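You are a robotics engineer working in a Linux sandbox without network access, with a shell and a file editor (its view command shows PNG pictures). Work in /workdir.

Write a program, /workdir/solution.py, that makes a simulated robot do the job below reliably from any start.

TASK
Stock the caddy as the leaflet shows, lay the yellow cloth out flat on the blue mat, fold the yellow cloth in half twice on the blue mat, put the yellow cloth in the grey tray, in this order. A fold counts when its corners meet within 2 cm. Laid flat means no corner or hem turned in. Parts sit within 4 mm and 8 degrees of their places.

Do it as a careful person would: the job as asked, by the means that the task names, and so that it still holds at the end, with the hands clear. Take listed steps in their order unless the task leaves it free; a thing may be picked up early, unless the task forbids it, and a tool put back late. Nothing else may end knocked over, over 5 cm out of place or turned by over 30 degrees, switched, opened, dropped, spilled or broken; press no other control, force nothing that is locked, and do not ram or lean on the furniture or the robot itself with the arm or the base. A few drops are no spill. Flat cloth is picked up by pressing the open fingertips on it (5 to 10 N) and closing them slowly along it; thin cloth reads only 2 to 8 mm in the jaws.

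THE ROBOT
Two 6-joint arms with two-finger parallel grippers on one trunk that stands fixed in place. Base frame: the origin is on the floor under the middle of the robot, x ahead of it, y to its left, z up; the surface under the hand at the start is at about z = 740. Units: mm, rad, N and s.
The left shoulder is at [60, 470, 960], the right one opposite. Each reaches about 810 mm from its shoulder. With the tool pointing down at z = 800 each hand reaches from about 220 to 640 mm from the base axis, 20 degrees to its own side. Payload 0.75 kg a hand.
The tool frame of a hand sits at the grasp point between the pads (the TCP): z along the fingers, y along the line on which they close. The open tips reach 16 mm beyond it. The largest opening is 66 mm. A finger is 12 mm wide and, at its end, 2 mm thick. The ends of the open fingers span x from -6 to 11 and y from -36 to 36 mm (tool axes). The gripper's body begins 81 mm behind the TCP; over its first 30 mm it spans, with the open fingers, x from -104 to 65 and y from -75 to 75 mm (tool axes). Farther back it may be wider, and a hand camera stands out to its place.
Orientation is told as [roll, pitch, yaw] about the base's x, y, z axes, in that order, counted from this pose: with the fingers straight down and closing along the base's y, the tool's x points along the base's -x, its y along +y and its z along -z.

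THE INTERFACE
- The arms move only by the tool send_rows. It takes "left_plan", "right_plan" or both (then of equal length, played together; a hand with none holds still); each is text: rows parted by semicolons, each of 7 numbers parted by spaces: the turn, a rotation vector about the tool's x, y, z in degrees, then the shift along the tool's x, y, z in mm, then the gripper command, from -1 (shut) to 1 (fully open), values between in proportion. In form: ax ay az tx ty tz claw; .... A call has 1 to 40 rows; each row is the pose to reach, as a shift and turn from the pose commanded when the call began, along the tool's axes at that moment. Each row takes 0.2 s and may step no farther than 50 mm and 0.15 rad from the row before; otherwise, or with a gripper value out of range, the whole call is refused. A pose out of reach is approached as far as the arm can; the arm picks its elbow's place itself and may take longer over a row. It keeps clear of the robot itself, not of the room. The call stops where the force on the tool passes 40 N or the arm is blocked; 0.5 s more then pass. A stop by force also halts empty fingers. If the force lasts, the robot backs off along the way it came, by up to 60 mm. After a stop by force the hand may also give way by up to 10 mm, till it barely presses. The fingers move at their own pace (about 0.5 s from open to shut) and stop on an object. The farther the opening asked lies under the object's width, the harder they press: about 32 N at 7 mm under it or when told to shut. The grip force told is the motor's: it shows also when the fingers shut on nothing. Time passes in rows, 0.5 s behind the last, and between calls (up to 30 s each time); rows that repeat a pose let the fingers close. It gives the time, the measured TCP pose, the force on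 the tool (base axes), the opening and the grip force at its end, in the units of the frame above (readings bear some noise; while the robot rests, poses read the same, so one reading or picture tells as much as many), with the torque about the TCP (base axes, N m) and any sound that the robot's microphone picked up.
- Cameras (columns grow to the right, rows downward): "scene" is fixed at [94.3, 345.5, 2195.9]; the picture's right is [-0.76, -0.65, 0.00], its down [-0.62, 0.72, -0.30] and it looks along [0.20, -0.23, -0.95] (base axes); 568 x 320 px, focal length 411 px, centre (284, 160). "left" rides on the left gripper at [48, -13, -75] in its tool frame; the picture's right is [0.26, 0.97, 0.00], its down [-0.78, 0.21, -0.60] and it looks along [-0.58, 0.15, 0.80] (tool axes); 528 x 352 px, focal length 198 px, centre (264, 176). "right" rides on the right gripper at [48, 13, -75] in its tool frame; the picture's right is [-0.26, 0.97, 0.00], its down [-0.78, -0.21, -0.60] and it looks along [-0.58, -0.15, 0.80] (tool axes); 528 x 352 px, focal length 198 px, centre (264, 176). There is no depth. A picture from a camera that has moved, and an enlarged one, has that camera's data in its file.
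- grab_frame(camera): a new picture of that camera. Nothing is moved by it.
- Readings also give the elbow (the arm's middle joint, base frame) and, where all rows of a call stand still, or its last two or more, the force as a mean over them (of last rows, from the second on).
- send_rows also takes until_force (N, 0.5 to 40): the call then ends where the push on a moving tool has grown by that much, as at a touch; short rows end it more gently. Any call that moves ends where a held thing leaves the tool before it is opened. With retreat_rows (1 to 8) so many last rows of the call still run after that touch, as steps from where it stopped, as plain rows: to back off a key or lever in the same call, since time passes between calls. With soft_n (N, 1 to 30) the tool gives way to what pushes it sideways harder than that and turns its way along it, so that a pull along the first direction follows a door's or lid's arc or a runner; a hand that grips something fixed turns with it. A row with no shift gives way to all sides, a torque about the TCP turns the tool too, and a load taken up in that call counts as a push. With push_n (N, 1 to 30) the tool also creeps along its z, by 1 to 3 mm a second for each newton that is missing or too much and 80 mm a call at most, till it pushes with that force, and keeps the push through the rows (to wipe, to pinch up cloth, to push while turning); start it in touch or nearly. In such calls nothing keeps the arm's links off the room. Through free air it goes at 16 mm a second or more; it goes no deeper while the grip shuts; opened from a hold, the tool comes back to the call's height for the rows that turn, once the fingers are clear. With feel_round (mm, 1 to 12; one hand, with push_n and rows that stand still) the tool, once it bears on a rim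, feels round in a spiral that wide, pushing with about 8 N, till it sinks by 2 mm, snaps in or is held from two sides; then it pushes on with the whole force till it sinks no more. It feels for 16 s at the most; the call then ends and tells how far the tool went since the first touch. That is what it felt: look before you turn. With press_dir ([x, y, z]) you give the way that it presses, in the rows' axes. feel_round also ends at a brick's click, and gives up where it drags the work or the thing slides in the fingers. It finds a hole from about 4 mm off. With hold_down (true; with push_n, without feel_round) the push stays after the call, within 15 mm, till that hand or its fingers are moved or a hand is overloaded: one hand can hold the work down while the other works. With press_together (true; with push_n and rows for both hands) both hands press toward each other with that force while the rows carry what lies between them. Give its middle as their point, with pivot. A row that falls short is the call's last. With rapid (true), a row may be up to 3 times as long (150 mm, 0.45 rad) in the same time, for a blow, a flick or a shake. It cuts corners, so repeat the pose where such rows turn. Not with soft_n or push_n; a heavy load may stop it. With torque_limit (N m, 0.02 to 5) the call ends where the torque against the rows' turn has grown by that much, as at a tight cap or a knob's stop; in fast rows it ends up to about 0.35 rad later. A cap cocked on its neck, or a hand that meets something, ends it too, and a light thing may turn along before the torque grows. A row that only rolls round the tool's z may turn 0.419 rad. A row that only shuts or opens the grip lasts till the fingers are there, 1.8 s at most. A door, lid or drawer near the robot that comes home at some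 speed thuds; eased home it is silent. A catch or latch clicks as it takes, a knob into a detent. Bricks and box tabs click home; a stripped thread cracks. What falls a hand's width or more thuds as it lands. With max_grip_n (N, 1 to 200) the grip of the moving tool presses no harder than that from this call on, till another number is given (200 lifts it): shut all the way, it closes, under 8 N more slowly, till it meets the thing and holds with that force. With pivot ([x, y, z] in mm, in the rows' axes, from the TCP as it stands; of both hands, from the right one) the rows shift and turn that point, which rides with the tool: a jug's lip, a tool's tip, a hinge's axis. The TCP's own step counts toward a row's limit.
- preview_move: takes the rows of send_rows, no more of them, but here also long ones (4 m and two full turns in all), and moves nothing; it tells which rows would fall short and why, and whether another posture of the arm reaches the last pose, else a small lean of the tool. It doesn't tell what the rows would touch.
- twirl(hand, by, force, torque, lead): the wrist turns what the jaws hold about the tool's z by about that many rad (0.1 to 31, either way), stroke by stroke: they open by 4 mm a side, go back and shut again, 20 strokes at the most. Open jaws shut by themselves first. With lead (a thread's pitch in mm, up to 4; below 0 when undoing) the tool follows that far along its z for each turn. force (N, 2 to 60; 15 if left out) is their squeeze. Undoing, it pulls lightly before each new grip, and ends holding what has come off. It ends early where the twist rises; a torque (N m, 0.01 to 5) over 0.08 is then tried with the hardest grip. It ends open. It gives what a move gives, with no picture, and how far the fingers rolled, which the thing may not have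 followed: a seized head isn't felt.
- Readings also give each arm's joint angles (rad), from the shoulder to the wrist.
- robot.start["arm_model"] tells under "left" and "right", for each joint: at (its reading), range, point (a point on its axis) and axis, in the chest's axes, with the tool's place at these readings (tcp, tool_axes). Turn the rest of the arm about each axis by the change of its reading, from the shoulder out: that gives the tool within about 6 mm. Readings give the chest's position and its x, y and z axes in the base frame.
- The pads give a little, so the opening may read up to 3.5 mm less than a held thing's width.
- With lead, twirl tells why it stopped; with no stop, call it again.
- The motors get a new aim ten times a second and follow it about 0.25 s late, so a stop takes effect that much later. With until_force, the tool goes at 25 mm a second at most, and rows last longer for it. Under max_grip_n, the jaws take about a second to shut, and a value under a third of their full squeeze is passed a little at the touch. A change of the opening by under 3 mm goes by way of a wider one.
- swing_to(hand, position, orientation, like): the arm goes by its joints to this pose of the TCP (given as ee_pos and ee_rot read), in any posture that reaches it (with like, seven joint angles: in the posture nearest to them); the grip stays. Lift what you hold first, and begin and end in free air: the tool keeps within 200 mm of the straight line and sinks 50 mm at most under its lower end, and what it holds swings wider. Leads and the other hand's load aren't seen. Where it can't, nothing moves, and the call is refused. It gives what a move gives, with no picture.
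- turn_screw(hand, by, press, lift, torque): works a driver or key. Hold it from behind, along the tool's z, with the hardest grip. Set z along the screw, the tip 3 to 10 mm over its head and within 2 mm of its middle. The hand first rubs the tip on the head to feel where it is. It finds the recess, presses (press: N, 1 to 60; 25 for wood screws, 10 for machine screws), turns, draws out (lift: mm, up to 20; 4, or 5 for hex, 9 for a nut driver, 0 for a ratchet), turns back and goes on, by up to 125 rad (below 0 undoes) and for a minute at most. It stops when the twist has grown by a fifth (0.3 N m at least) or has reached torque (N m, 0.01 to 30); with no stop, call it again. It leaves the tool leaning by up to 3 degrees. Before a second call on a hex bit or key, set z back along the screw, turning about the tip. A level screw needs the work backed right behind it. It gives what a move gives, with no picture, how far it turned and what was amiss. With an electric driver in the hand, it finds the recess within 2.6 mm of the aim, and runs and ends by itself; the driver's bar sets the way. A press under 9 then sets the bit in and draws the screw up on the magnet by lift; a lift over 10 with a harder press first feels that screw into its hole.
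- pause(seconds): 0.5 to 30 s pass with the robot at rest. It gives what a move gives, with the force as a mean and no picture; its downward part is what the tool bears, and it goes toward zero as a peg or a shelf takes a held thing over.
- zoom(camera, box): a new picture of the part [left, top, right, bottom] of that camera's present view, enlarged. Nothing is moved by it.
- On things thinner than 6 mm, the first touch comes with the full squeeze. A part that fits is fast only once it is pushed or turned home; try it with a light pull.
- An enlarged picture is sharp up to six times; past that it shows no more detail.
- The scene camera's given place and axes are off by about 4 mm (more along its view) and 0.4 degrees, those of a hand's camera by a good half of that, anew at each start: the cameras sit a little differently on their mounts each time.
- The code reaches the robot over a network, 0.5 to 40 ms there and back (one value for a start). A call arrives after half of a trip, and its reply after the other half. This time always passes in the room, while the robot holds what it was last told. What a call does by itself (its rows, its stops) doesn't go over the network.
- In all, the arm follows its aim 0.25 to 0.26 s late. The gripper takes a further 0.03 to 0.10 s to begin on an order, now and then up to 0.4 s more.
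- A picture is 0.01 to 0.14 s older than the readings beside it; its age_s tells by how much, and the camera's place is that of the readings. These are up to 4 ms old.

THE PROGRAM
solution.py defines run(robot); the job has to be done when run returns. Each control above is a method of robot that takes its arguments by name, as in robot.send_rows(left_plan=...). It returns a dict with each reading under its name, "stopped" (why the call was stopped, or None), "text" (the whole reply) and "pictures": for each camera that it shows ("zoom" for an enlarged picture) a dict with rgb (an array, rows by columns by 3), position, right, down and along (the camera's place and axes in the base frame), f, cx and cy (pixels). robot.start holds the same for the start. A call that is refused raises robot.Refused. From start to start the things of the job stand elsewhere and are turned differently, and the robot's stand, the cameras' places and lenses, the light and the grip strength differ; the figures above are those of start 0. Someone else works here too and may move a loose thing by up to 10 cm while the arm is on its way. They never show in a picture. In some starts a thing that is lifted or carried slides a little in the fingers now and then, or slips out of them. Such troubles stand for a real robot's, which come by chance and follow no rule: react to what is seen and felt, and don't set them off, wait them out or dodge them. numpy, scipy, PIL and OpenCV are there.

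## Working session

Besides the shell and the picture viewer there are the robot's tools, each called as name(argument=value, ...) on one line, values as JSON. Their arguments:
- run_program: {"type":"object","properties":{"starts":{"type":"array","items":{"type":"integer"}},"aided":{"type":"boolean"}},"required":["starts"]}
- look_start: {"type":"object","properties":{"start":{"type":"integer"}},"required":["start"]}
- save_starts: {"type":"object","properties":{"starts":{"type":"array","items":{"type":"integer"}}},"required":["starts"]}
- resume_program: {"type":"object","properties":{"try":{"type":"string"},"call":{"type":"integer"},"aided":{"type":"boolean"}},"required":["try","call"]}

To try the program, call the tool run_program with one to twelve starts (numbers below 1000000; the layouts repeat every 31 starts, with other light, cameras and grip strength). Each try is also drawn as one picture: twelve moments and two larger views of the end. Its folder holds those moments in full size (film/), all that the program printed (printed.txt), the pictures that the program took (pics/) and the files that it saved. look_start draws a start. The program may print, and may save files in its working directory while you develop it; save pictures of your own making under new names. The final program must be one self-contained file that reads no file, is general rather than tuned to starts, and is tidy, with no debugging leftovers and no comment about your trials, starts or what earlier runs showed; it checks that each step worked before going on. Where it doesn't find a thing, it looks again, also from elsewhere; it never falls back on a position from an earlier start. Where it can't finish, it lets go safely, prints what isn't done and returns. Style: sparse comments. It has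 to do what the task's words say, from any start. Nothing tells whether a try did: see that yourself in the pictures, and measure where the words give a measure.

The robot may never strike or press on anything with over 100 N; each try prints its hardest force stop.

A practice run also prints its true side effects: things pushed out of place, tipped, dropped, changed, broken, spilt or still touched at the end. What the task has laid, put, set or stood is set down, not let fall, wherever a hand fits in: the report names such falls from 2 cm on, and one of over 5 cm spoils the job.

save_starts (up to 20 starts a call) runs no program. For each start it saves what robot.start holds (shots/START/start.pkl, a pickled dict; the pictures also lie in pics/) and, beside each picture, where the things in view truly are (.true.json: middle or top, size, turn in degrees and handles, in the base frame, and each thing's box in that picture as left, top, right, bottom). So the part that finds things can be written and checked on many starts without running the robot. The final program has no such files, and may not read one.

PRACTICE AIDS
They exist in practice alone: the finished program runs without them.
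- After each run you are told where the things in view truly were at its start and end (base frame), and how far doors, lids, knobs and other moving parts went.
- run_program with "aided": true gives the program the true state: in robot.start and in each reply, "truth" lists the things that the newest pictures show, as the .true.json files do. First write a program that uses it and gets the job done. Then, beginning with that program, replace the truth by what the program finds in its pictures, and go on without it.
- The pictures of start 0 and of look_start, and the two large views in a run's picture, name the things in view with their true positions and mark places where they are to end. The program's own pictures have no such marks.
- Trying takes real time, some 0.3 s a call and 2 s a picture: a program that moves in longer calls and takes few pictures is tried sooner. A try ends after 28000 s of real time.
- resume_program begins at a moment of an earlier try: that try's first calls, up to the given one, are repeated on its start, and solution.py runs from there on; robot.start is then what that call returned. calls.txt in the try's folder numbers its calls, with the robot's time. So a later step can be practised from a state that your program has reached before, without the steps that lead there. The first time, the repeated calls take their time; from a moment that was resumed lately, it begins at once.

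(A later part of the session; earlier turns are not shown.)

```bash
cd /workdir && cat src/fold.py src/main.py src/job.py
```

```text
# ---------------------------------------------------------------- folding

HALF = 141.


class Flap:
    """The held half of a fold and the corners it is to land on, the left one first.

    The hands go `shift` to the left of where they would be in line with the left corner, the middle or the right one (`side` 1, 0, -1)."""

    def __init__(self, arms, corners, side, shift):
        self.arms, self.corners, self.side, self.shift = arms, corners, side, shift
        self.span = norm(np.subtract(*(tips(arm.goal)[:2] for arm in arms)))

    @property
    def way(self):
        """From the crease to the corners."""
        return perp(unit(self.corners[1] - self.corners[0]))

    def paths(self, track):
        """The fingertips' points for a track of (distance from the corners, height)."""
        wing = (norm(self.corners[0] - self.corners[1]) - self.span) * (1 + self.side) / 2 + self.shift
        return {arm: [at(self.corners[1] + inside * perp(self.way) - back * self.way, MAT_TOP + z) for back, z, _ in track]
                for arm, inside in zip(self.arms, (wing + self.span, wing))}


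def edge_offset(view, corner, along, outward):
    """How far outward of its supposed place the cloth's edge runs beside a corner; None where it is hidden."""
    steps = np.arange(-45, 55)
    xy = corner + np.arange(14, 50, 2)[:, None, None] * along + steps[:, None] * outward
    classes = view.read(view.classes, view.project(np.dstack([xy, np.full(xy.shape[:2], MAT_TOP + 3)])))
    ends = [(line, np.flatnonzero(line == YELLOW).max(initial=0)) for line in classes]
    found = [steps[end] + 1 for line, end in ends if end and (line[end:end + 8] & GROUND > 0).sum() > 2]
    return np.median(found) if len(found) > 5 else None


def disc(radius):
    return cv2.getStructuringElement(cv2.MORPH_ELLIPSE, (2 * radius + 1,) * 2)


def dark_lines(image):
    grid, responses = np.stack(np.mgrid[-16:17, -16:17], -1), []
    for angle in np.arange(24) * np.pi / 24:
        across, along = grid @ toward(angle) / 1.3, grid @ perp(toward(angle)) / 7
        kernel = (across ** 2 - 1) * np.exp(-(across ** 2 + along ** 2) / 2)
        responses.append(cv2.filter2D(image, -1, kernel - kernel.mean()))
    return np.max(responses, 0)


def patches(mask, least):
    count, labels, stats, _ = cv2.connectedComponentsWithStats(np.uint8(mask))
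    return [labels == k for k in range(1, count) if stats[k, cv2.CC_STAT_AREA] > least]


def stagger(view, corner, outward):
    """How far apart a close view shows the corners of the outline and that of the top layer, which its hems' shadows bound."""
    steps = np.arange(-88, 24, .5)
    grid = np.stack(np.meshgrid(steps, steps), -1)
    xy = corner + turned(grid, heading(outward) - np.pi / 4)
    uv = view.project(np.dstack([xy, np.full(xy.shape[:2], MAT_TOP + 5)]))
    cloth = cv2.morphologyEx(np.uint8(view.read(view.classes, uv) == YELLOW), cv2.MORPH_CLOSE, disc(4)) > 0
    lines = dark_lines(np.log(view.read(view.rgb, uv)[..., :2].sum(-1) + 20))
    for whole in patches(cloth, 6000):
        plain = whole & (lines < 3.6 * np.percentile(lines[whole], 30))
        layers = [grid[patch] for patch in patches(cv2.erode(np.uint8(plain), disc(9)), 500)]
        if layers:
            top, rim = min(layers, key=lambda layer: layer.sum(1).min()), grid[whole]
            points = np.vstack([top[top.sum(1).argmax()] + 6, rim[(rim @ [[1, 1, .45], [.45, 1, 1]]).argmax(0)]])
            PAR['dbg'] = plain, points  # DEV
            return norm(points[:, None] - points).max()
    return np.inf


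class Folder(Spreader):
    """`side` is 1 if the hems face left after the first fold, -1 if they face right."""
    side = -1

    def sight_corners(self, flap, within):
        """Each hand looks where its corner of the lying half has got to; a hidden one has moved like the other."""
        way, shifts = flap.way, np.full((2, 2), np.nan)
        axes = np.array([way, perp(way)])
        for arm, corner, shift, side in zip(self.arms, flap.corners, shifts, (perp(way), -perp(way))):
            view, seen = self.world.look(arm.side), corner.copy()
            for k, along, outward in 2 * ((0, -side, way), (1, -way, side)):
                offset = edge_offset(view, seen, along, outward)
                if offset is not None:
                    seen += offset * outward
                    shift[k] = (seen - corner) @ axes[k]
        note('corner', flap.corners.round(), shifts.round())
        flap.corners += np.clip(np.nan_to_num(np.where(np.isnan(shifts), shifts[::-1], shifts)), -within, within) @ axes

    def has_both_layers(self, arm, way):
        """A lower layer that is not caught shows in the jaws' gap or stays lying behind the fingertips."""
        xy, classes = plan_view(self.world.look(arm.side), tips(arm.tool)[:2], 60)
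        back, inboard = np.moveaxis((xy - tips(arm.tool)[:2]) @ np.c_[-way, -self.side * perp(way)], -1, 0)
        behind = classes[(abs(back - 28) < 5) & (abs(inboard - 12) < 24)]
        note('layers', arm.gap, (behind == YELLOW).sum(), (behind > 0).sum(), len(behind))
        return 1.75 < arm.gap < 5.6 and (behind == YELLOW).sum() <= .25 * (behind > 0).sum()

    def turn_over(self, flap, lag):
        """Raise the held half, which draws the other one near, and lay it over.

        Cloth that is lowered while it is carried on as far stays where it lands, and ends `lag` beyond that slope's foot."""
        back = np.mean(flap.corners - [tips(arm.tool)[:2] for arm in self.arms], 0) @ flap.way
        for within, track in ((0, [(.6 * back + 67, 65, 0), (167, 128, 0)]), (45, [(HALF, 118, 0), (85 + lag, 85, .3)]),
                              (25, [(50 + lag, 50, .8)]), (12, [(25 + lag, 25, 1)])):
            if within:
                self.body.correct(*self.arms, share=.6)
                self.sight_corners(flap, within)
            wanted = {arm: [tilted(arm.goal, flap.way, share * TILT) for _, _, share in track] for arm in self.arms}
            if not self.lead(flap.paths(track), wanted=wanted, firm=6, speed=90):
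                return False
            state(self.world, self.arms, 'mid')  # DEV
        return True

    def fold(self, shape, doubled, extra):
        """Turn the near half over onto the far one.

        The first fold follows the cloth's skew. At one end this leaves the lower layer a length to spare for the second crease."""
        way = unit([1, -1, -1, 1] @ shape.quad)
        if doubled:
            left, right = (26 + extra // 2, 11)[::self.side]
            grips = [shape.edge_grip(i, way, 31 + extra, 2.2, .15, erect)
                     for i, erect in ((shape.ends[1] + left, 3), (shape.ends[2] - right, 2))]
            place = self.side, -self.side * (25 + extra / 2)
        else:
            skew = np.diff(norm(shape.quad[:2] - shape.quad[2:]))[0] / 2
            self.side = -1 if skew > 0 else 1
            grips, place = shape.hem_grips(*shape.ends[1:3], extra), (0, -self.side * np.clip(abs(skew), 4, 9))
            note('skew', skew)
        plan = self.plan_pinch(grips)
        if not (plan and self.pinch(plan, 12 + 2 * extra)):
            return
        state(self.world, plan, 'up'); note('gaps', [a.gap for a in plan])  # DEV
        corners = np.array([shape.corner(0), shape.corner(3)])
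        drag = np.clip(corners[:, 0].min() - HALF - max(self.world.mat.xy[0] - 178, 270), 0, 150)
        flap = Flap(self.arms, corners - drag * way, *place)
        if doubled and not self.has_both_layers(self.arms[self.side < 0], way):
            note('PUT BACK')
            self.settle(plan, -way)
        elif self.turn_over(flap, (2 if doubled else 9) + .8 * extra):
            self.unhook(plan, flap.way, *((6.5, (55, 22)) if doubled else (3.5, (22,))))
        self.put_down(plan)

    def turn_strip(self, shape):
        """Turn the once-folded cloth till its hems face to their side."""
        middle, angle = self.site(polygon(DIAGONALS * [HALF, HALF / 2]), SLIGHT_TURNS,
                                  [[(30, 110 * s), (-200, 110 * s)] for s in (1, -1)])
        return self.bring(self.slide(shape, angle - shape.angle + self.side * np.pi / 2, middle), middle, angle)

    def halve(self, shape, doubled):
        """Fold once, trying again as long as the cloth stays as it was."""
        for extra in (0, 0, 5, 9):
            self.fold(shape, doubled, extra)
            before, shape = shape, self.see()
            if abs(shape.area / before.area - 1) > .06 or abs(shape.sides - before.sides).max() > 25:
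                break
        return shape

    def into_tray(self, shape, crease):
        """Take the folded cloth by its last crease and draw it, crease first, over the rim. Where the crease then faces.

        The fingertips lead, for the upper layers would slip if the bend around them were straightened."""
        arm, tray = self.body.right, self.world.tray
        outward, way = (max((toward(angle + k * np.pi / 2) for k in range(4)), key=lambda d: d @ aim)
                        for angle, aim in ((shape.angle, crease), (tray.yaw, tray.xy - self.world.mat.xy)))
        i = (unit(shape.points - shape.middle) @ outward).argmax()
        grip, turn = shape.edge_grip(i, -outward, 32, 2.2, .15, spare=14), wrap(heading(way) - heading(outward))
        spins = [(wrap(attitude(T)[0] - arm.bearing(grip.xy)), T) for T, _ in self.pinch_options(arm, grip)]
        options = [T for spin, T in spins if abs(spin + turn + arm.bearing(grip.xy) - arm.bearing(tray.xy)) < 2.3]
        if not options or not self.pinch({arm: (grip, options[0])}, 16):
            return crease
        state(self.world, [arm], 'up')  # DEV
        reach, yaw = tips(arm.goal)[:2] - shape.middle, attitude(arm.goal)[0]
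        left = np.clip((tray.xy - shape.middle) @ way, 0, 215)
        to_rim = [(shape.middle + t * (tray.xy - left * way - shape.middle), 18 + 16 * t ** 3, t * turn, min(2 * t, .5))
                  for t in np.arange(1, 9) / 8]
        over = [(tray.xy - min(back, left) * way, z, turn, tilt)
                for back, z, tilt in ((160, 44, .8), (120, 50, .8), (55, 50, .8), (10, 42, .8), (-3, 20, 0))]
        for track, speed in ((to_rim, 90), (over, 70)):
            path = [at(middle + turned(reach, angle), MAT_TOP + z) for middle, z, angle, _ in track]
            wanted = [tilted(posed(UP, [yaw + angle, 0, 0]), turned(outward, angle), -tilt) for _, _, angle, tilt in track]
            if not self.lead({arm: path}, wanted={arm: wanted}, firm=3, speed=speed):
                break
            state(self.world, [arm], 'gate' if speed == 90 else 'laid')  # DEV
        crease = turned(outward, attitude(arm.goal)[0] - yaw)
        self.release([arm])
        return crease

    def corner_gap(self, shape, k):
        """How far apart the layers' corners lie. A layer that hides another one makes the folded cloth broader."""
        outward = unit(turned(DIAGONALS[k], shape.angle))
        spot = shape.quad[k] - 24 * outward
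        arm = min(self.arms, key=lambda arm: norm(spot - arm.shoulder[:2]))
        spin = np.clip(wrap(heading(-outward) - arm.bearing(spot)), -2.2, 2.2)
        self.travel(arm, arm.tips_at(at(spot, MAT_TOP + 105), arm.bearing(spot) + spin), opening=OPEN)
        view = self.world.zoom(arm.side, at(spot - 28 * outward, MAT_TOP) + ring(8) * 72)
        keep(close=PAR['tag'], spot=spot, corner=shape.quad[k], cam=view.pose(), out=outward, C=corners(self.world), points=shape.points, gain=self.world.gains[arm.side])
        note('gap', stagger(view, shape.quad[k], outward), np.array(shape.breadths(k)))
        return max(stagger(view, shape.quad[k], outward), *(2 * wrap(b - 5, HALF) for b in shape.breadths(k)))

    def tidy(self, shape, k, limit):
        """Brush the stacked corners out if they do not meet. The shape, and whether they then do."""
        if self.corner_gap(shape, k) < limit:
            return shape, True
        corner = shape.quad[k]
        self.stroke(shape, corner, unit(corner - shape.middle), 55, 4)
        shape = self.see(shape.middle, 200)
        rep(self.world, shape, 'tidy')  # DEV
        return shape, self.corner_gap(shape, norm(shape.quad - corner).argmin()) < limit - 1

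    def fold_twice(self, shape, limit):
        """The shape that comes of it, and whether its corners meet."""
        shape = self.halve(shape, False)
        rep(self.world, shape, 'fold1'); PAR['tag'] = 'fold1'  # DEV
        self.held = list(shape.quad[1:3])
        if abs(shape.sides - [HALF, SIDE] * 2).max() > 35:
            return shape, False
        shape, (far, near) = self.turn_strip(shape), (0, 1) if self.side > 0 else (3, 2)
        rep(self.world, shape, 'turned')  # DEV
        self.held = list(np.delete(shape.quad, [far, near], 0))
        if abs(shape.sides - [SIDE, HALF] * 2).max() > 35 or any(self.corner_gap(shape, k) > limit + 3.5 for k in (far, near)):
            return shape, False
        shape = self.halve(shape, True)
        rep(self.world, shape, 'fold2'); PAR['tag'] = 'fold2'  # DEV
        self.held = list(np.delete(shape.quad, far, 0))
        return self.tidy(shape, far, limit) if abs(shape.sides - HALF).max() < 30 else (shape, False)

    def sight_tray(self):
        arm, tray = self.body.right, self.world.tray
        self.travel(arm, arm.pointing(at(tray.xy - [70, 0], HIGH - 40)))
        self.world.loosen(tray.slot, [3, 3, 0, 0, 0, .02])
        if not self.world.fit(self.world.look(arm.side), tray, .4):
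            self.seek(tray)

    def put_away(self, shape, limit):
        """The shape that comes of it, and whether it lies in the tray with its corners still together."""
        tray, crease = self.world.tray, np.array([-1., 0.])
        for _ in range(5):
            self.sight_tray()
            crease = self.into_tray(shape, crease)
            shape = self.see(tray.xy + [0, 100])
            rep(self.world, shape, 'tray'); PAR['tag'] = 'tray'; note('in', tray.beyond(shape.points).max(), shape.middle - tray.xy)  # DEV
            k = (unit(shape.quad - shape.middle) @ (self.side * perp(crease) + crease)).argmin()
            self.held = list(np.delete(shape.quad, k, 0))
            if abs(shape.sides - HALF).max() > 35:
                break
            if tray.beyond(shape.points).max() < -3:
                return self.tidy(shape, k, limit)
        return shape, False


# ---------------------------------------------------------------- the job

STEPS = ('stocking the caddy', 'laying the cloth flat', 'folding it twice', 'putting it in the tray')
GAP_LIMITS = 19.5, 20, 20.5, 21, 21.5, 22


class Job:
    def __init__(self, robot):
        self.body = Body(robot)
        self.world = World(self.body)
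        self.worker = Stocker(self.body, self.world)
        self.done = 0

    def stock_caddy(self):
        self.worker.survey()
        for part in self.world.parts:
            note('==', part.name, self.body.reply['time_s'])
            self.worker.stock(part)
        self.done = 1

    def stow_cloth(self):
        self.worker.park(self.body.left)
        self.worker.calibrate(self.body.right)
        self.worker.seek(self.world.tray)
        dump(self.world)  # DEV
        folder = self.worker = Folder(self.body, self.world)
        shape = folder.see(self.world.mat.xy + [100, -200], 380)
        for attempt, limit in enumerate(GAP_LIMITS):
            note('===== flatten', self.body.reply['time_s'])
            self.done = 1
            shape = folder.flatten(shape, 12 if attempt else 10)
            rep(self.world, shape, 'flat')  # DEV
            self.done = 2
            shape, folded = folder.fold_twice(shape, limit)
            if folded:
                self.done = 3
                shape, stowed = folder.put_away(shape, limit + 2.5)
                if stowed:
                    return
        raise Failed('the corners of the cloth do not meet')

    def finish(self):
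        """Set down whatever is still held, and draw the hands clear."""
        for step in (self.worker.empty_hands, *(functools.partial(self.worker.park, arm) for arm in self.body.arms.values())):
            with contextlib.suppress(Failed, self.body.robot.Refused):
                step()


PAR.update(tmax=1400)  # DEV
@logged  # DEV
def run(robot):
    job = Job(robot)
    try:
        job.stock_caddy()
        job.stow_cloth()
        print('Done.')
    except (Failed, robot.Refused) as trouble:
        print('Stopped: %s. Not done: %s.' % (trouble, ', '.join(STEPS[job.done:])))
    job.finish()


# ---------------------------------------------------------------- looking round

HIGH = TABLE + 290


class Worker:
    def __init__(self, body, world):
        self.body, self.world = body, world

    def room(self, arm, T, gap, ignore=()):
        """The least distance of hand, forearm and load, at this pose, from the other things."""
        X = arm.shape(T, gap, 1)
        X += [apply(T @ p.local(), p.hull(16)) for p in self.world.parts if p.holder is arm and p not in ignore]
        return self.world.clearance(np.vstack(X), ignore)

    def way_to(self, arm, T):
        """Up, across above whatever stands between, and down to T."""
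        A = arm.goal
        for z in np.arange(max(min(A[2, 3], T[2, 3]), TABLE + 50), HIGH + 200, 25):
            up, over = (arm.within_reach(shifted(P, max(0, z - P[2, 3]) * UP)) for P in (A, T))
            way = [up] + arm.route(up, over)
            if z > HIGH or all(self.room(arm, P, OPEN) > 16 for P in way[1:-1]):
                return way + [T]
        return arm.route(A, T)

    def travel_all(self, poses, **options):
        """Go together; if that is cut short, back away from the other hand and go one by one."""
        def go(arms):
            return self.body.follow({arm: self.way_to(arm, poses[arm]) for arm in arms}, **{'speed': 230., **options})

        for arm in poses:
            arm.trim *= .5
        if not go(poses):
            note('UNJAM')
            for arm in poses:
                self.body.move(arm, shifted(arm.goal, at(25 * unit(arm.shoulder - arm.goal[:3, 3]), 30)), speed=80)
                go([arm])
        for arm in poses:
            if arm.adrift and arm.goal[2, 3] > TABLE + 150:
                with contextlib.suppress(self.body.robot.Refused):
                    self.body.swing(arm, arm.goal)

    def travel(self, arm, T, **options):
        self.travel_all({arm: T}, rest=1, **options)

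    def park(self, arm):
        self.travel(arm, arm.pointing(at(arm.shoulder[:2] * [1, 1.35] + [270, 0], HIGH)))

    def find_mat(self):
        mat = self.world.mat
        if not (self.locate(mat, [self.world.look('scene')])
                or any(self.locate(mat, self.sweep(self.body.left, [station])[:1])
                       for station in ((-.9, 500, 0), (-.7, 420, .8), (-1.1, 420, -.8)))):
            raise Failed('the blue mat was not found')

    def calibrate(self, arm):
        """Look at the mat in several postures to learn how arm and camera truly stand."""
        world, views, fitted = self.world, [], 0
        out = toward(arm.bearing(world.mat.xy))
        distance = norm(world.mat.xy - arm.shoulder[:2])
        for back, aside, z, spin, lean in ((90, 110, 300, -1.3, -.1), (170, 0, 400, 0, -.2),
                                           (90, -110, 300, 1.3, -.1), (260, 0, 220, 0, .25)):
            p = at(arm.shoulder[:2] + out * min(distance - back, 500) + perp(out) * aside, TABLE + z)
            self.travel(arm, arm.pointing(p, arm.bearing(p) + spin, lean), opening=OPEN)
            views.append(world.look(arm.side))
            fitted += bool(world.fit(views[-1], world.mat))
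        if fitted < 2:
            raise Failed('the %s hand camera does not find the mat' % arm.side)
        return views

    def sweep(self, arm, stations):
        views = []
        for bearing, distance, spin in stations:
            bearing, spin = np.sign(arm.shoulder[1]) * np.array([bearing, spin])
            p = at(arm.shoulder[:2] + toward(bearing) * distance, HIGH + 20)
            self.travel(arm, arm.pointing(p, bearing + spin))
            views += [self.world.look(arm.side)]
        return views + [self.overview()]

    def overview(self):
        return self.world.zoom('scene', block((TABLE, 230, 800, -120, 640), (TABLE + 120, 230, 800, -120, 640), (2, 2, 2)))

    def locate(self, thing, views, near=None):
        world = self.world
        before = thing.base, world.x.copy(), world.P.copy()
        if world.search(thing, views, near):
            if isinstance(thing, Leaflet) or any([world.fit(view, thing, .45) for view in views]):
                return True
        thing.base, world.x[:], world.P = before
        return False

    def seek(self, thing):
        """Look for a thing from more and more places."""
        views = []
        for stations in ([(-.9, 470, 0), (-.1, 400, 0)], [(-.5, 560, .9), (-1.1, 300, -.6), (.2, 500, -1)]):
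            views += self.sweep(self.body.right if thing is self.world.tray else self.body.left, stations)
            if self.locate(thing, views):
                return views
        raise Failed('the %s was not found' % thing.name)

    def refresh(self, views, *others):
        """Follow whatever has been moved since it was last seen."""
        world = self.world
        for thing in world.things[3:]:
            if thing.base is not None and not (thing.holder or thing.stocked or thing in others) \
                    and world.gone(thing, views):
                note('GONE', thing.name)
                self.locate(thing, views, thing.xy)
        for part in world.parts:
            if part.stocked:
                world.put(part, pose(world.caddy.seat(part)))

    def survey(self):
        body, world = self.body, self.world
        for arm in body.arms.values():
            body.swing(arm, arm.tool)
        self.park(body.right)
        self.find_mat()
        views = self.calibrate(body.left)
        views = self.sweep(body.left, [(-.5, 520, .3), (0, 480, -.4), (0, 250, -.3)]) + views + [world.look('scene')]
        world.fit(views[-1], world.mat)
        for thing in world.things[1:]:
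            if not self.locate(thing, views) and thing is not world.tray:
                self.seek(thing)
        return views  # DEV
```

```bash
cd /workdir && cat src/cloth.py
```

```text
# ---------------------------------------------------------------- the cloth

SIDE = 280.
WING = 22
PRESS = 13.
TILT = .65
MOST_LIFTS = 50
SLIGHT_TURNS = [(angle, 60 * abs(angle)) for angle in np.arange(-.3, .31, .1)]
DIAGONALS = np.array([[1., 1.], [-1., 1.], [-1., -1.], [1., -1.]])


def turned(points, angle):
    return np.asarray(points, float) @ rot(0, 0, angle)[:2, :2].T


def polygon(corners):
    return np.linspace(corners, np.roll(corners, 1, 0), 6, endpoint=False).reshape(-1, 2)


def line_through(points):
    """A point on the line that fits them, and its direction."""
    return cv2.fitLine(np.float32(points), cv2.DIST_L1, 0, .01, .01).reshape(2, 2).astype(float)[::-1]


def plan_view(view, middle, half):
    """The bench points of a millimetre grid and their colour classes, 0 where they are hidden."""
    steps, world = np.arange(-half, half), view.world
    xy = np.stack(np.meshgrid(steps, steps), -1) + np.round(middle)
    classes = view.read(view.classes, view.project(np.dstack([xy, np.full(xy.shape[:2], MAT_TOP + 3)])))
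    for thing in [world.caddy] + world.parts:
        shade = shadow(view.pose()[:3, 3], apply(thing.pose, thing.hull(3)))
        cv2.fillConvexPoly(classes, cv2.convexHull(np.int32(shade - xy[0, 0])), 0)
    return xy, classes


def shadow(eye, X):
    return eye[:2] + (X - eye)[:, :2] * (eye[2] - TABLE) / np.maximum(eye[2] - X[:, 2:], 5)


class Shape:
    """The cloth's outline on the bench, anticlockwise, a point each millimetre."""

    def __init__(self, views, middle, half):
        classes = 0
        for view in views:
            xy, shown = plan_view(view, middle, half)
            classes = np.where((classes == 0) | (shown & GROUND > 0), shown, classes)
        self.rgb = views[0].read(views[0].rgb, views[0].project(np.dstack([xy, 0 * shown + MAT_TOP + 3])))  # DEV
        mask = np.uint8((classes == YELLOW) & (xy[..., 0] > PLINTH[0] - 46))
        mask = cv2.morphologyEx(mask, cv2.MORPH_CLOSE, np.ones((3, 3), np.uint8))
        contours = cv2.findContours(mask, cv2.RETR_EXTERNAL, cv2.CHAIN_APPROX_NONE)[0]
        contour = max(contours, key=cv2.contourArea, default=None)
        self.origin, self.area = xy[0, 0], 0 if contour is None else cv2.contourArea(contour)
        self.found = self.area > 5000
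        if not self.found:
            return
        self.mask = cv2.fillPoly(0 * mask, [contour], 1)
        u, v = contour[::-1, 0].T
        unseen = cv2.dilate(np.pad(np.uint8(classes == 0)[1:-1, 1:-1], 1, constant_values=1), np.ones((7, 7), np.uint8))
        self.hidden = xy[v, u][unseen[v, u] > 0]
        points = np.mean([np.roll(np.c_[u, v], k, 0) for k in range(-2, 3)], 0) + self.origin
        run = np.r_[0, np.cumsum(norm(np.diff(points, axis=0)))]
        self.points = np.array([np.interp(np.arange(run[-1]), run, c) for c in points.T]).T
        middle, _, angle = cv2.minAreaRect(np.float32(self.points))
        self.middle, self.angle = np.array(middle), wrap(np.radians(angle), np.pi / 2)
        self.ends = (self.points @ turned(DIAGONALS, self.angle).T).argmax(0)
        self.quad = self.points[self.ends]
        self.sides = norm(np.roll(self.quad, -1, 0) - self.quad)

    def point(self, i):
        return self.points[np.asarray(i) % len(self.points)]

    def corner(self, k):
        """Where the two sides at a corner would meet."""
        i, along = self.ends[k], np.arange(30, 115)
        (p, u), (q, v) = line_through(self.point(i - along)), line_through(self.point(i + along))
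        return p + u * ((q - p) @ perp(v)) / (u @ perp(v)) if abs(u @ v) < .6 else self.middle

    def recess(self, k):
        return norm(self.points - self.corner(k)).min()

    def breadths(self, k):
        """Along and across, beside a corner."""
        local = turned(self.points - self.middle, -self.angle) * DIAGONALS[k]
        return [np.ptp(local[abs(local[:, j].max() - 30 - local[:, j]) < 4, 1 - j]) for j in (0, 1)]

    def covers(self, xy):
        u, v = np.moveaxis(np.clip(np.int32(xy - self.origin), 0, len(self.mask) - 1), -1, 0)
        return self.mask[v, u] > 0

    def inward(self, i, span=22):
        return turned(unit(self.point(i + span) - self.point(i - span)), np.pi / 2)

    def angles(self, span):
        """The inner angle at each point in degrees, between the points that far before and after it."""
        after, before = (np.roll(self.points, k, 0) - self.points for k in (-span, span))
        return np.degrees(heading(before.T) - heading(after.T)) % 360

    def vertices(self):
        angles = (self.angles(12) + self.angles(25) + self.angles(45)) / 3
        least = np.min([np.roll(angles, k) for k in range(-15, 16)], 0)
        return np.flatnonzero((angles == least) & (angles < 150))

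    def corner_grip(self, i, extra, stacked):
        """A narrow pinch takes the top layer alone. Squeezed on the bias, cloth shears instead of rising."""
        angle, inward = self.angles(35)[i], self.inward(i)
        xy = self.point(i) + (np.interp(angle, [105, 130], [26, 20] if stacked else [17, 15]) + extra) * inward
        opening = min(OPEN, np.interp(angle, [125, 145], [30, 30 if stacked else 56]) + 2 * extra)
        if 70 < angle < 135 + 15 * stacked:
            return Grip(self, xy, [turned(inward, a) for a in (-.8, .8)], opening)
        return Grip(self, xy, [inward], opening, 1.2)

    def edge_grip(self, i, inward, deep, thickness, slack=.3, erect=1., spare=9.):
        """One finger stands on the bench before the edge; the other, raised by the cloth, gathers it from `deep` within."""
        return Grip(self, self.point(i) + (deep - spare) / 2 * inward, [perp(inward)], deep + spare, slack, thickness * inward, erect)

    def hem_grips(self, i, j, extra=0.):
        inward = perp(unit(self.point(j - WING) - self.point(i + WING)))
        return [self.edge_grip(k, inward, 29 + extra, 1.6) for k in (i + WING + int(extra), j - WING - int(extra))]

    def rucks(self):
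        """About how many millimetres a hem is turned in or rucked up."""
        corners = np.array([self.corner(k) for k in range(4)])
        return max((SIDE - 4 - norm(corners - np.roll(corners, 1, 0)).min()) / 2, 1.5 * (SIDE - 3 - self.area ** .5))

    def flaw(self):
        return max(self.rucks(), *map(self.recess, range(4)))

    def hem_likeness(self, i, j):
        """How much the outline from i on to j looks like one whole hem between two corners."""
        chord = self.point(j) - self.point(i)
        between = self.point(np.arange(i, j if j > i else j + len(self.points))) - self.point(i)
        bulge = (between @ -perp(unit(chord))).max()
        short = SIDE - 8 - norm(chord)
        angles = self.angles(25)[[i, j]]
        corners = .3 + .7 * np.exp(-((angles - 90) / np.where(angles > 90, 22, 45)) ** 2)
        return np.exp(-(short / (45 if short > 0 else 18)) ** 2 - (bulge / 30) ** 2) * corners.prod()


class Grip:
    """Where and how wide the fingertips take the cloth; they close across one of `ways`, give or take `slack`."""

    def __init__(self, shape, xy, ways, opening, slack=.45, step=np.zeros(2), erect=1.):
        self.shape, self.xy, self.ways, self.opening = shape, xy, ways, opening
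        self.slack, self.step, self.erect = slack, step, erect

    @property
    def slide(self):
        """How the hand moves as it shuts. On several layers the inner finger stays put, lest it draw the top one."""
        return at(unit(self.step) * self.opening / 2, 0) if norm(self.step) > 2 else -2 * UP


def attitude(T, turn=0.):
    """The tool's yaw and its lean as a level rotation vector, after a further turn about the upright."""
    lean = unit(np.cross(-UP, T[:3, 2])) * np.arccos(np.clip(-T[2, 2], -1, 1))
    return np.array([heading(rot(-lean) @ T[:3, 1]) - np.pi / 2 + turn, *turned(lean[:2], turn)])


def posed(fingertips, angles):
    return drawn_back(pose(fingertips, rot(*angles[1:], 0) @ rot(0, 0, angles[0]) @ DOWN), TIP)


def tilted(T, way, tilt):
    """The attitude of T, rolled about the level line across `way` till the fingers trail by `tilt` behind a hand going that way."""
    now = np.arctan(-T[2, 1] / (T[:2, 1] @ way))
    return attitude(pose(R=rot(at((tilt - now) * perp(way), 0))) @ T)


def above(plan, height):
    return {arm: [shifted(T, height * UP)] for arm, (_, T) in plan.items()}


class Handler(Worker):
    """Pinches, carries and lays cloth."""

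    def __init__(self, body, world):
        super().__init__(body, world)
        self.arms = [body.left, body.right]

    def out_of_sight(self, arm, area):
        """A pose in which the arm hides little of these bench points from the scene camera."""
        eye = np.array(self.body.robot.start['pictures']['scene']['position'])

        def cost(T):
            hidden = cKDTree(shadow(eye, np.vstack(arm.shape(T, OPEN)))).query(area)[0] < 45
            return hidden.sum() + norm(T[:3, 3] - arm.goal[:3, 3]) / 200

        places = [arm.shoulder[:2] + distance * toward(np.sign(arm.shoulder[1]) * turn)
                  for turn in np.arange(0, 1.3, .3) for distance in (270, 400, 520)]
        return min((arm.pointing(at(xy, HIGH - 40)) for xy in places if -760 < xy[1] < 850), key=cost)

    def see(self, middle=None, half=290):
        """The cloth's shape, from the scene camera and, where that does not show it from above, from the hands."""
        world, middle = self.world, self.world.mat.xy if middle is None else middle
        area = middle + np.mgrid[-1:1:11j, -1:1:11j].reshape(2, -1).T * (half - 90)
        self.travel_all({arm: self.out_of_sight(arm, area) for arm in self.arms})
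        for wider in (0, 110, 330):
            views = [world.zoom('scene', at(middle, TABLE) + ring(12) * (half + wider))]
            shape = Shape(views, middle, half + wider)
            if shape.found and norm(shape.points - middle).max() < half + wider - 6:
                break
        if unit(views[0].pose()[:3, 3] - at(middle, TABLE))[2] < .6:
            views = []
        for arm in self.arms[::-1]:
            if not (views and shape.found) or len(shape.hidden) > 3:
                out = ((shape.hidden.mean(0) if views else shape.middle) if shape.found else middle) - arm.shoulder[:2]
                p = at(arm.shoulder[:2] + unit(out) * np.clip(norm(out) - 20, 260, 490), HIGH + 20)
                back = arm.goal
                self.travel(arm, arm.pointing(p, lean=-.2), opening=OPEN)
                views.append(world.look(arm.side))
                shape = Shape(views, middle, half + wider)
                self.travel(arm, back)
        show(self, shape)  # DEV
        if not shape.found:
            raise Failed('the yellow cloth was not found')
        return shape

    @staticmethod
    def apart(poses, gap):
        a, b = (arm.guarded(T, gap) for arm, T in poses.items())
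        return a.query(b.data, distance_upper_bound=60)[0].min()

    def touching(self, grip, yaw, lean):
        z = self.world.ground(grip.xy) + max(10 * np.sin(lean), -6 * np.sin(lean)) + norm(grip.step) / 2
        tilt = rot(at(-perp(grip.step) / grip.opening, 0))
        return drawn_back(pose(at(grip.xy, z), tilt) @ leaning((0, 0, 0), yaw, lean), TIP)

    def pinch_options(self, arm, grip):
        """Poses with both fingertips on the bench that close across the grip, cheapest first."""
        options, bearing = [], arm.bearing(grip.xy)
        offs, leans = np.arange(-grip.slack, grip.slack + .01, .15), np.arange(-.8, .81, .1)
        for way, side, off, lean in itertools.product(grip.ways, (0, np.pi), offs, leans):
            spin = wrap(heading(way) + side + off - bearing)
            T = self.touching(grip, bearing + spin, lean)
            room = arm.reaches(T) and arm.joints(T)[4] > .4 and self.room(arm, T, grip.opening)
            in_tray = self.world.tray.beyond(grip.xy + np.outer(np.linspace(-.5, .5, 9), grip.opening * T[:2, 1])) < 0
            if room > 5 and in_tray.all() == in_tray.any():
                options.append((T, 4 * abs(off) + 14 * off ** 2 + abs(spin) + (spin / 2) ** 6 + max(22 - room, 0) / 4
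                                + grip.erect * (3 * abs(lean) + 10 * lean ** 2)))
        return sorted(options, key=lambda o: o[1])

    def plan_pinch(self, grips):
        """The cheapest way to take the grips, as {arm: (grip, pose)}, with the hands clear of each other."""
        if len(grips) == 1:
            choices = [(cost, {arm: (grips[0], T)}) for arm in self.arms for T, cost in self.pinch_options(arm, grips[0])[:1]]
            return min(choices, key=lambda c: c[0], default=(0, None))[1]
        best, plan = np.inf, None
        for pair in (grips, grips[::-1]):
            chord = unit(pair[0].xy - pair[1].xy)
            options = [self.pinch_options(arm, grip) for arm, grip in zip(self.arms, pair)] if chord[1] > -.3 else [[]]
            if not all(options):
                continue
            left, right = ([arm.guarded(T, grip.opening) for T, _ in own] for arm, grip, own in zip(self.arms, pair, options))
            costs = np.add.outer(*([cost for _, cost in own] for own in options))
            for i, j in zip(*np.unravel_index(costs.argsort(None)[:6000], costs.shape)):
                if costs[i, j] < best and not left[i].count_neighbors(right[j], 30):
                    best, plan = costs[i, j], {arm: (grip, own[k][0]) for arm, grip, own, k in zip(self.arms, pair, options, (i, j))}
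        if plan: note('plan', best, [(a.side, g.xy.round().tolist(), int(np.degrees(wrap(heading(T[:, 1]) - heading(perp(g.ways[0])), np.pi))), int(np.degrees(np.arccos(-T[2, 2] * .99999))), int(g.opening)) for a, (g, T) in plan.items()])  # DEV
        return plan

    def unmoved(self, arm, grip, tolerance):
        """Whether the hand's camera shows the cloth where the scene camera did."""
        xy, classes = plan_view(self.world.look(arm.side), grip.xy, 70)
        wrong = np.uint8(np.where(grip.shape.covers(xy), classes & GROUND > 0, classes == YELLOW))
        note('unmoved', cv2.distanceTransform(wrong, cv2.DIST_L2, 3).max())
        return cv2.distanceTransform(np.pad(wrong, 1), cv2.DIST_L2, 3).max() < tolerance

    def nip(self, plan):
        """Press the open fingertips on the cloth and close them slowly."""
        body, opening = self.body, max(grip.opening for grip, _ in plan.values())
        body.follow(above(plan, 28), speed=80, opening=opening)
        body.correct(*plan)
        body.follow(above(plan, 2), speed=60)
        body.press({arm: [(arm.goal, force, opening) for force in (PRESS / 2, PRESS, PRESS)] for arm in plan})
        shares = [*np.linspace(0, 1, min(10, int(opening / 3.7)))[1:], 1]
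        forces = {arm: PRESS - np.clip(.7 * (arm.force[2] - 19), 0, 8) for arm in plan}
        if not body.press({arm: [(shifted(arm.goal, t * grip.slide), forces[arm], (1 - t) * opening) for t in shares]
                           for arm, (grip, _) in plan.items()}):
            note('STOPPED', body.reply['stopped'])
            body.jaws(plan, 0, 3, sink=1.)
        for arm in plan:
< truncated lines 284-378 >
... itertools.product((.24, .16, .1, .06, .03), paths):
                offs[arm] = min(offs[arm] + step * np.r_[np.zeros((1, 3)), np.eye(3), -np.eye(3)],
                                key=lambda off: strain(arm, off))
                poses[arm] = posed(paths[arm][k], wanted[arm][k] + offs[arm])
            for arm in paths:
                ways[arm].append(arm.within_reach(poses[arm]))
        note('steer room', [int(min(self.room(a, T, 20) for T in w)) for a, w in ways.items()], 'apart', min(self.apart(dict(zip(ways, Ts)), 20) for Ts in zip(*ways.values())) if len(ways) > 1 else '', 'short', [int(max(norm(tips(T) - p) for T, p in zip(w, paths[a]))) for a, w in ways.items()], 'end', [np.degrees(a).astype(int).tolist() for a in offs.values()])
        return ways

    def lead(self, paths, turn=0., upright=True, wanted=None, firm=0., **options):
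        """Lead the fingertips through these points, turning by `turn` in all. False if the cloth got away."""
        wanted = wanted or {arm: [attitude(arm.goal, turn * (k + 1) / len(path)) * [1, not upright, not upright]
                                  for k in range(len(path))] for arm, path in paths.items()}
        done = self.body.follow(self.steer(paths, wanted, firm), **options)
        return done and self.holding(paths)

    def hoist(self, goals, turn, upright=True):
        """Raise the cloth, and turn it as it goes, till the fingertips are at their goals."""
        now = {arm: tips(arm.goal) for arm in goals}
        begin, end = np.mean(list(now.values()), 0), np.mean(list(goals.values()), 0)
        shares = np.arange(1, 8) / 7
        return self.lead({arm: [begin + (end - begin) * [t ** 2, t ** 2, min(1, 1.25 * t)]
                                + rot(0, 0, turn * t ** 1.5) @ (p - begin) for t in shares]
                          for arm, p in now.items()}, turn, upright, speed=200, rest=3)

    def stretch(self, most):
        """Part the hands until the cloth between them is taut, and ease it again; how far apart they then are."""
        left, right = (tips(arm.goal) for arm in self.arms)
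        middle, along, span, lags = (left + right) / 2, unit(left - right), norm(left - right), []

        def part():
            self.lead({arm: [middle + s * along * span / 2] for arm, s in zip(self.arms, (1, -1))}, speed=60)
            return norm(np.subtract(*(tips(arm.tool) for arm in self.arms)))

        while span < most and self.holding(self.arms):
            span = min(span + 14, most)
            lags.append(span - part())
            if lags[-1] > min(*lags, 2) + 9:
                span -= lags[-1] + 6
                part()
                break
        note('stretch', span, np.array(lags))
        return span

    def shake(self, arms):
        self.body.play({arm: [(shifted(arm.aim, [-back, 0, 0]), arm.opening) for back in (80, 0, 90, 0, 70, 10, 35, 10, 0, 0, 0)]
                        for arm in arms}, rapid=True)

    def lay(self, ends, way, length, run):
        """Trail the hanging cloth along `way`, touching down over `run`, till the fingertips are just above their ends."""
        track = [(47 - run - length, length + 14), (47 - length, length - 28),
                 *((lead - share * length, share * length) for lead, share in ((21, .7), (23, .45), (24, .25))), (0, 24)]
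        paths = {arm: [at(end + s * way, MAT_TOP + z) for s, z in track] for arm, end in ends.items()}
        return (self.lead({arm: [(tips(arm.goal) + path[0]) / 2 + 10 * UP, path[0] + 15 * UP] for arm, path in paths.items()}, speed=160)
                and self.lead(paths, speed=130))

    def put_down(self, arms):
        """Bring whatever the hands still hold down to the mat, and let go."""
        high = [arm for arm in arms if tips(arm.goal)[2] > MAT_TOP + 36 and arm.opening < 3]
        holders = [arm for arm in high if arm.grips]
        if high: note('PUT DOWN', [(a.side, a.gap) for a in high])  # DEV
        for arm in high:
            if not arm.grips:
                self.release([arm])
                self.travel(arm, arm.pointing(at(arm.shoulder[:2] + [300, 0], HIGH)))
        if holders:
            middle = np.mean([tips(arm.goal) for arm in holders], 0)
            track = [at(self.world.mat.xy + [-60, -30], middle[2]), at(self.world.mat.xy + [70, -50], MAT_TOP + 25)]
            self.lead({arm: [p + tips(arm.goal) - middle for p in np.linspace(*track, 4)] for arm in holders})
        shut = [arm for arm in arms if arm.opening < 3]
        if shut:
            self.release(shut)

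    def empty_hands(self):
        self.put_down(self.arms)


class Spreader(Handler):
    def __init__(self, body, world):
        super().__init__(body, world)
        self.centre, self.angle = self.site(polygon(DIAGONALS * SIDE / 2), SLIGHT_TURNS,
                                            [[(130, 130 * s), (-190, 130 * s)] for s in (1, -1)])
        self.held, self.lifts = [], 0

    def site(self, rim, angles, wrists, strict=1.):
        """The middle and turn for cloth with this rim: on the mat, clear of caddy and tray, these wrists in reach."""
        world, steps, choices = self.world, np.arange(-150, 151, 6), []
        middles = np.stack(np.meshgrid(steps, steps), -1).reshape(-1, 1, 2) + world.mat.xy
        for angle, cost in angles:
            xy = middles + turned(rim, angle)
            cost = (cost + 3 * strict * np.maximum(world.mat.beyond(xy).max(1) + 28, 0)
                    + np.maximum(90 - world.caddy.beyond(xy).min(1), 0) ** 2 / 60
                    + np.maximum(35 - world.tray.beyond(xy).min(1), 0) ** 2 / 20 + norm(middles[:, 0] - [400, -30]) / 30)
            for arm, places in zip(self.arms, wrists):
                xy = middles + turned(places, angle)
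                cost += (np.maximum(norm(xy - arm.shoulder[:2]) - 550, 0) ** 2 / 400
                         + np.maximum(PLINTH[0] + 64 - xy[..., 0], 0) ** 2 / 60
                         + np.maximum(70 - world.caddy.beyond(xy), 0) ** 2 / 100).sum(1)
            choices.append((cost.min(), middles[cost.argmin(), 0], angle))
        note('site', *min(choices, key=lambda c: c[0]))
        return min(choices, key=lambda c: c[0])[1:]

    def trail(self, plan):
        """Lift the cloth by one point, shake it and lay it out on the mat behind that point."""
        (arm,), length = plan, 1.33 * SIDE
        way = unit([.45, -1]) if arm is self.body.right else unit([1, .25])
        end = self.centre + way * (205 if arm is self.body.right else 185)
        while self.world.tray.beyond(end) < 55 and end[1] < self.centre[1]:
            end += [3, 5]
        turn = np.clip(wrap(heading(-way) - heading(sum(plan[arm][0].ways))), -1.5, 1.5)
        self.held = [end]
        if self.hoist({arm: at(self.centre + [20, -20], MAT_TOP + length + 30)}, turn):
            self.shake(plan)
            self.lay({arm: end}, way, length, 55)

    def spread(self, plan, most, inward, overturn):
        """Lift the cloth by two points, draw it taut, shake it and lay it on the mat.

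        Held by a hem it trails on its inward side or, to bring tucks out from under it, on the other."""
        chord, mat = np.subtract(*(grip.xy for grip, _ in plan.values())), self.world.mat
        if inward is None:
            end, angle = self.site(polygon([(0, 200), (-230, 0), (0, -200)]), SLIGHT_TURNS, [[(0, 185)], [(0, -185)]], .1)
            way = toward(angle)
        else:
            angle = self.angle
            way = toward(angle) * np.sign(perp(chord) @ inward) * (-1 if overturn else 1)
            end = self.centre + way * (SIDE / 2 - 28)
        along = perp(toward(angle))
        if self.hoist(dict.fromkeys(plan, at([self.centre[0] + 15, end[1]], MAT_TOP + SIDE + 60)), wrap(heading(along) - heading(chord))):
            span = self.stretch(most)
            length = np.interp(span, [150, 250, 370], [SIDE + 25, SIDE - 14, .75 * SIDE]) if most else SIDE - 28
            first = mat.xy[0] - 205 if way[0] > 0 else min(mat.xy[0] + 160, 600)
            ends = {arm: end + s * along * span / 2 for arm, s in zip(self.arms, (1, -1))}
            self.held = list(ends.values())
            if self.holding(plan):
                self.shake(plan)
                if self.lay(ends, way, length, np.clip(abs(end[0] - first) - length + 47, 45, 130)) and not most:
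                    self.unhook(plan, way, 2) if overturn else self.settle(plan, way)

    def moves(self, shape, weights):
        """What is worth lifting, the most promising first: a hem, a long chord or a single tip, and its outline points."""
        rated, share, vertices = [], shape.area / SIDE ** 2, shape.vertices()
        fresh = {i: weights['held'] if any(norm(shape.point(i) - p) < 60 for p in self.held) else 1 for i in vertices}
        diagonal = len(self.held) == 2 and norm(np.subtract(*self.held)) > 1.14 * SIDE
        for i, j in itertools.permutations(vertices, 2):
            span = norm(shape.point(i) - shape.point(j))
            if share > (.27 if diagonal else .36):
                rated.append((shape.hem_likeness(i, j) * fresh[i] * fresh[j], 'hem', [i, j]))
            if i < j and span > 240 and share < .72:
                rated.append((span / (12e3 if diagonal else 4e3), 'chord', [i, j]))
        for i in vertices:
            merit = 300 + norm(shape.point(i) - shape.middle) - shape.angles(25)[i]
            rated.append((merit * fresh[i] / (8e3 if share < .72 else 8e4), 'tip', [i]))
        rated.sort(key=lambda move: -move[0] * weights[move[1]])
        note('moves', [(round(float(r[0]), 3), r[1], int(norm(shape.point(r[2][0]) - shape.point(r[2][-1])))) for r in rated[:3]], list(weights.values()))
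        return [move[1:] for move in rated]

    def next_move(self, shape, weights, misses, stacked):
        extra, wide, moves = min(5 * misses, 12), shape.area > .72 * SIDE ** 2, self.moves(shape, weights)
        for kind, points in moves[misses // 2:] + moves:
            if kind == 'hem' and wide:
                plan = self.plan_pinch(shape.hem_grips(*points, extra))
            else:
                plan = self.plan_pinch([shape.corner_grip(i, extra + 3 * (kind == 'tip' and not stacked), stacked) for i in points])
            if plan:
                inward = perp(np.subtract(*shape.point(points[::-1]))) if kind == 'hem' else None
                return kind, plan, (0 if wide else 1.35 * SIDE, inward)
        for xy in np.linspace(shape.quad, shape.points.mean(0)[None], 6)[1:].reshape(-1, 2):
            plan = shape.covers(xy) and self.plan_pinch([Grip(shape, xy, [toward(shape.angle), perp(toward(shape.angle))], 36 + 2 * extra)])
            if plan:
                return 'tip', plan, (0, None)
        raise Failed('the hands cannot get at the cloth')

    def slide(self, shape, turn, goal):
        """Press the open fingertips on the cloth's middle, and push and turn it over the mat."""
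        shares, options = np.linspace(0, 1, 3 + int(max(abs(turn) / .1, norm(goal - shape.middle) / 10))), []
        for arm, yaw in itertools.product(self.arms, shape.angle + np.arange(4) * np.pi / 2):
            way, cost = [], 0
            for t in shares:
                grip = Grip(shape, shape.middle + t * (goal - shape.middle), [], OPEN)
                for lean in sorted(np.arange(-.6, .61, .04), key=abs):
                    T = self.touching(grip, yaw + t * turn, lean)
                    if arm.reaches(T) and arm.joints(T)[4] > .4 and self.room(arm, T, OPEN) > 18:
                        way.append(T)
                        cost = max(cost, 3 * abs(lean) + abs(wrap(yaw + turn / 2 - arm.bearing(goal))) ** 2 / 8)
                        break
            if len(way) == len(shares):
                options.append((cost - np.ptp(shape.points @ perp(toward(yaw))) / 300, arm, way))
        for _, arm, way in sorted(options, key=lambda option: option[0])[:1]:
            self.travel_all({arm: shifted(way[0], 35 * UP)}, opening=OPEN)
            self.body.correct(arm)
            self.body.move(arm, shifted(way[0], 6 * UP), speed=60)
            self.body.press({arm: [(shifted(T, 2 * UP), 7, OPEN) for T in way[:1] * 2 + way + way[-1:]]})
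            note('slid', arm.side, arm.force, tips(arm.tool) - tips(arm.goal))
            self.body.move(arm, arm.within_reach(shifted(arm.goal, 45 * UP)), speed=90)
        return self.see()

    def bring(self, shape, middle, angle):
        """Slide the cloth to this place, unless it is there."""
        for _ in range(3):
            turn = wrap(angle - shape.angle, np.pi / 2)
            if abs(turn) < .13 and norm(shape.middle - middle) < 25 and self.world.mat.beyond(shape.quad).max() < 0:
                break
            shape = self.slide(shape, turn, middle)
        return shape

    def smooth_corners(self, shape):
        blunt = [k for k in range(4) if shape.recess(k) > 7]
        for k in blunt:
            self.stroke(shape, shape.corner(k), unit(shape.corner(k) - shape.middle), max(40, 2 * shape.recess(k) + 14))
        return self.see() if blunt else shape

    def flatten(self, shape, limit):
        """Lift and lay the cloth till it lies flat. Each pinch leaves a crease, so the limit on flaws eases as they add up."""
        best, misses, lays, stacked = 0, 0, 0, bool(self.held)
        while self.lifts < MOST_LIFTS:
            tell_flaw(self, shape)  # DEV
            if shape.rucks() < limit + 10:
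                shape = self.bring(shape, self.centre, self.angle)
                before = shape  # DEV
                shape = self.smooth_corners(shape)
                if shape is not before: note('DO', 'stroke'); tell_flaw(self, shape)  # DEV
                if shape.flaw() < limit and self.world.mat.beyond(shape.quad).max() < 4:
                    return shape
            if not .65 * best < shape.area < min(1.1 * best, .75 * SIDE ** 2):
                best, weights = shape.area, dict(hem=1., chord=1., tip=1.)
            overturn, stacked = lays % 2 == 1, stacked and shape.area < .72 * SIDE ** 2
            weights['held'] = 1 if overturn else .35 if lays else .25 if stacked else .7
            kind, plan, how = self.next_move(shape, weights, misses, stacked)
            self.lifts += 1
            if not self.pinch(plan, 60 if misses else 22):
                misses += 1
            else:
                wide = kind == 'hem' and not how[0]
                note('DO', kind + ('F' * int(overturn) if wide else 'n' * (kind == 'hem')) + '*' * int(stacked and not wide))
                limit = min(limit + (1.5 if shape.rucks() < 25 else .7 * wide), 22)
                weights[kind] *= .3
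                if kind == 'tip':
                    best = 0
                    self.trail(plan)
                else:
                    self.spread(plan, *how, wide and overturn)
                misses, lays, stacked = 0, lays + 1 if wide else 0, kind == 'hem' and not wide
                self.put_down(plan)
            shape = self.see()
        raise Failed('the cloth could not be laid flat')
```

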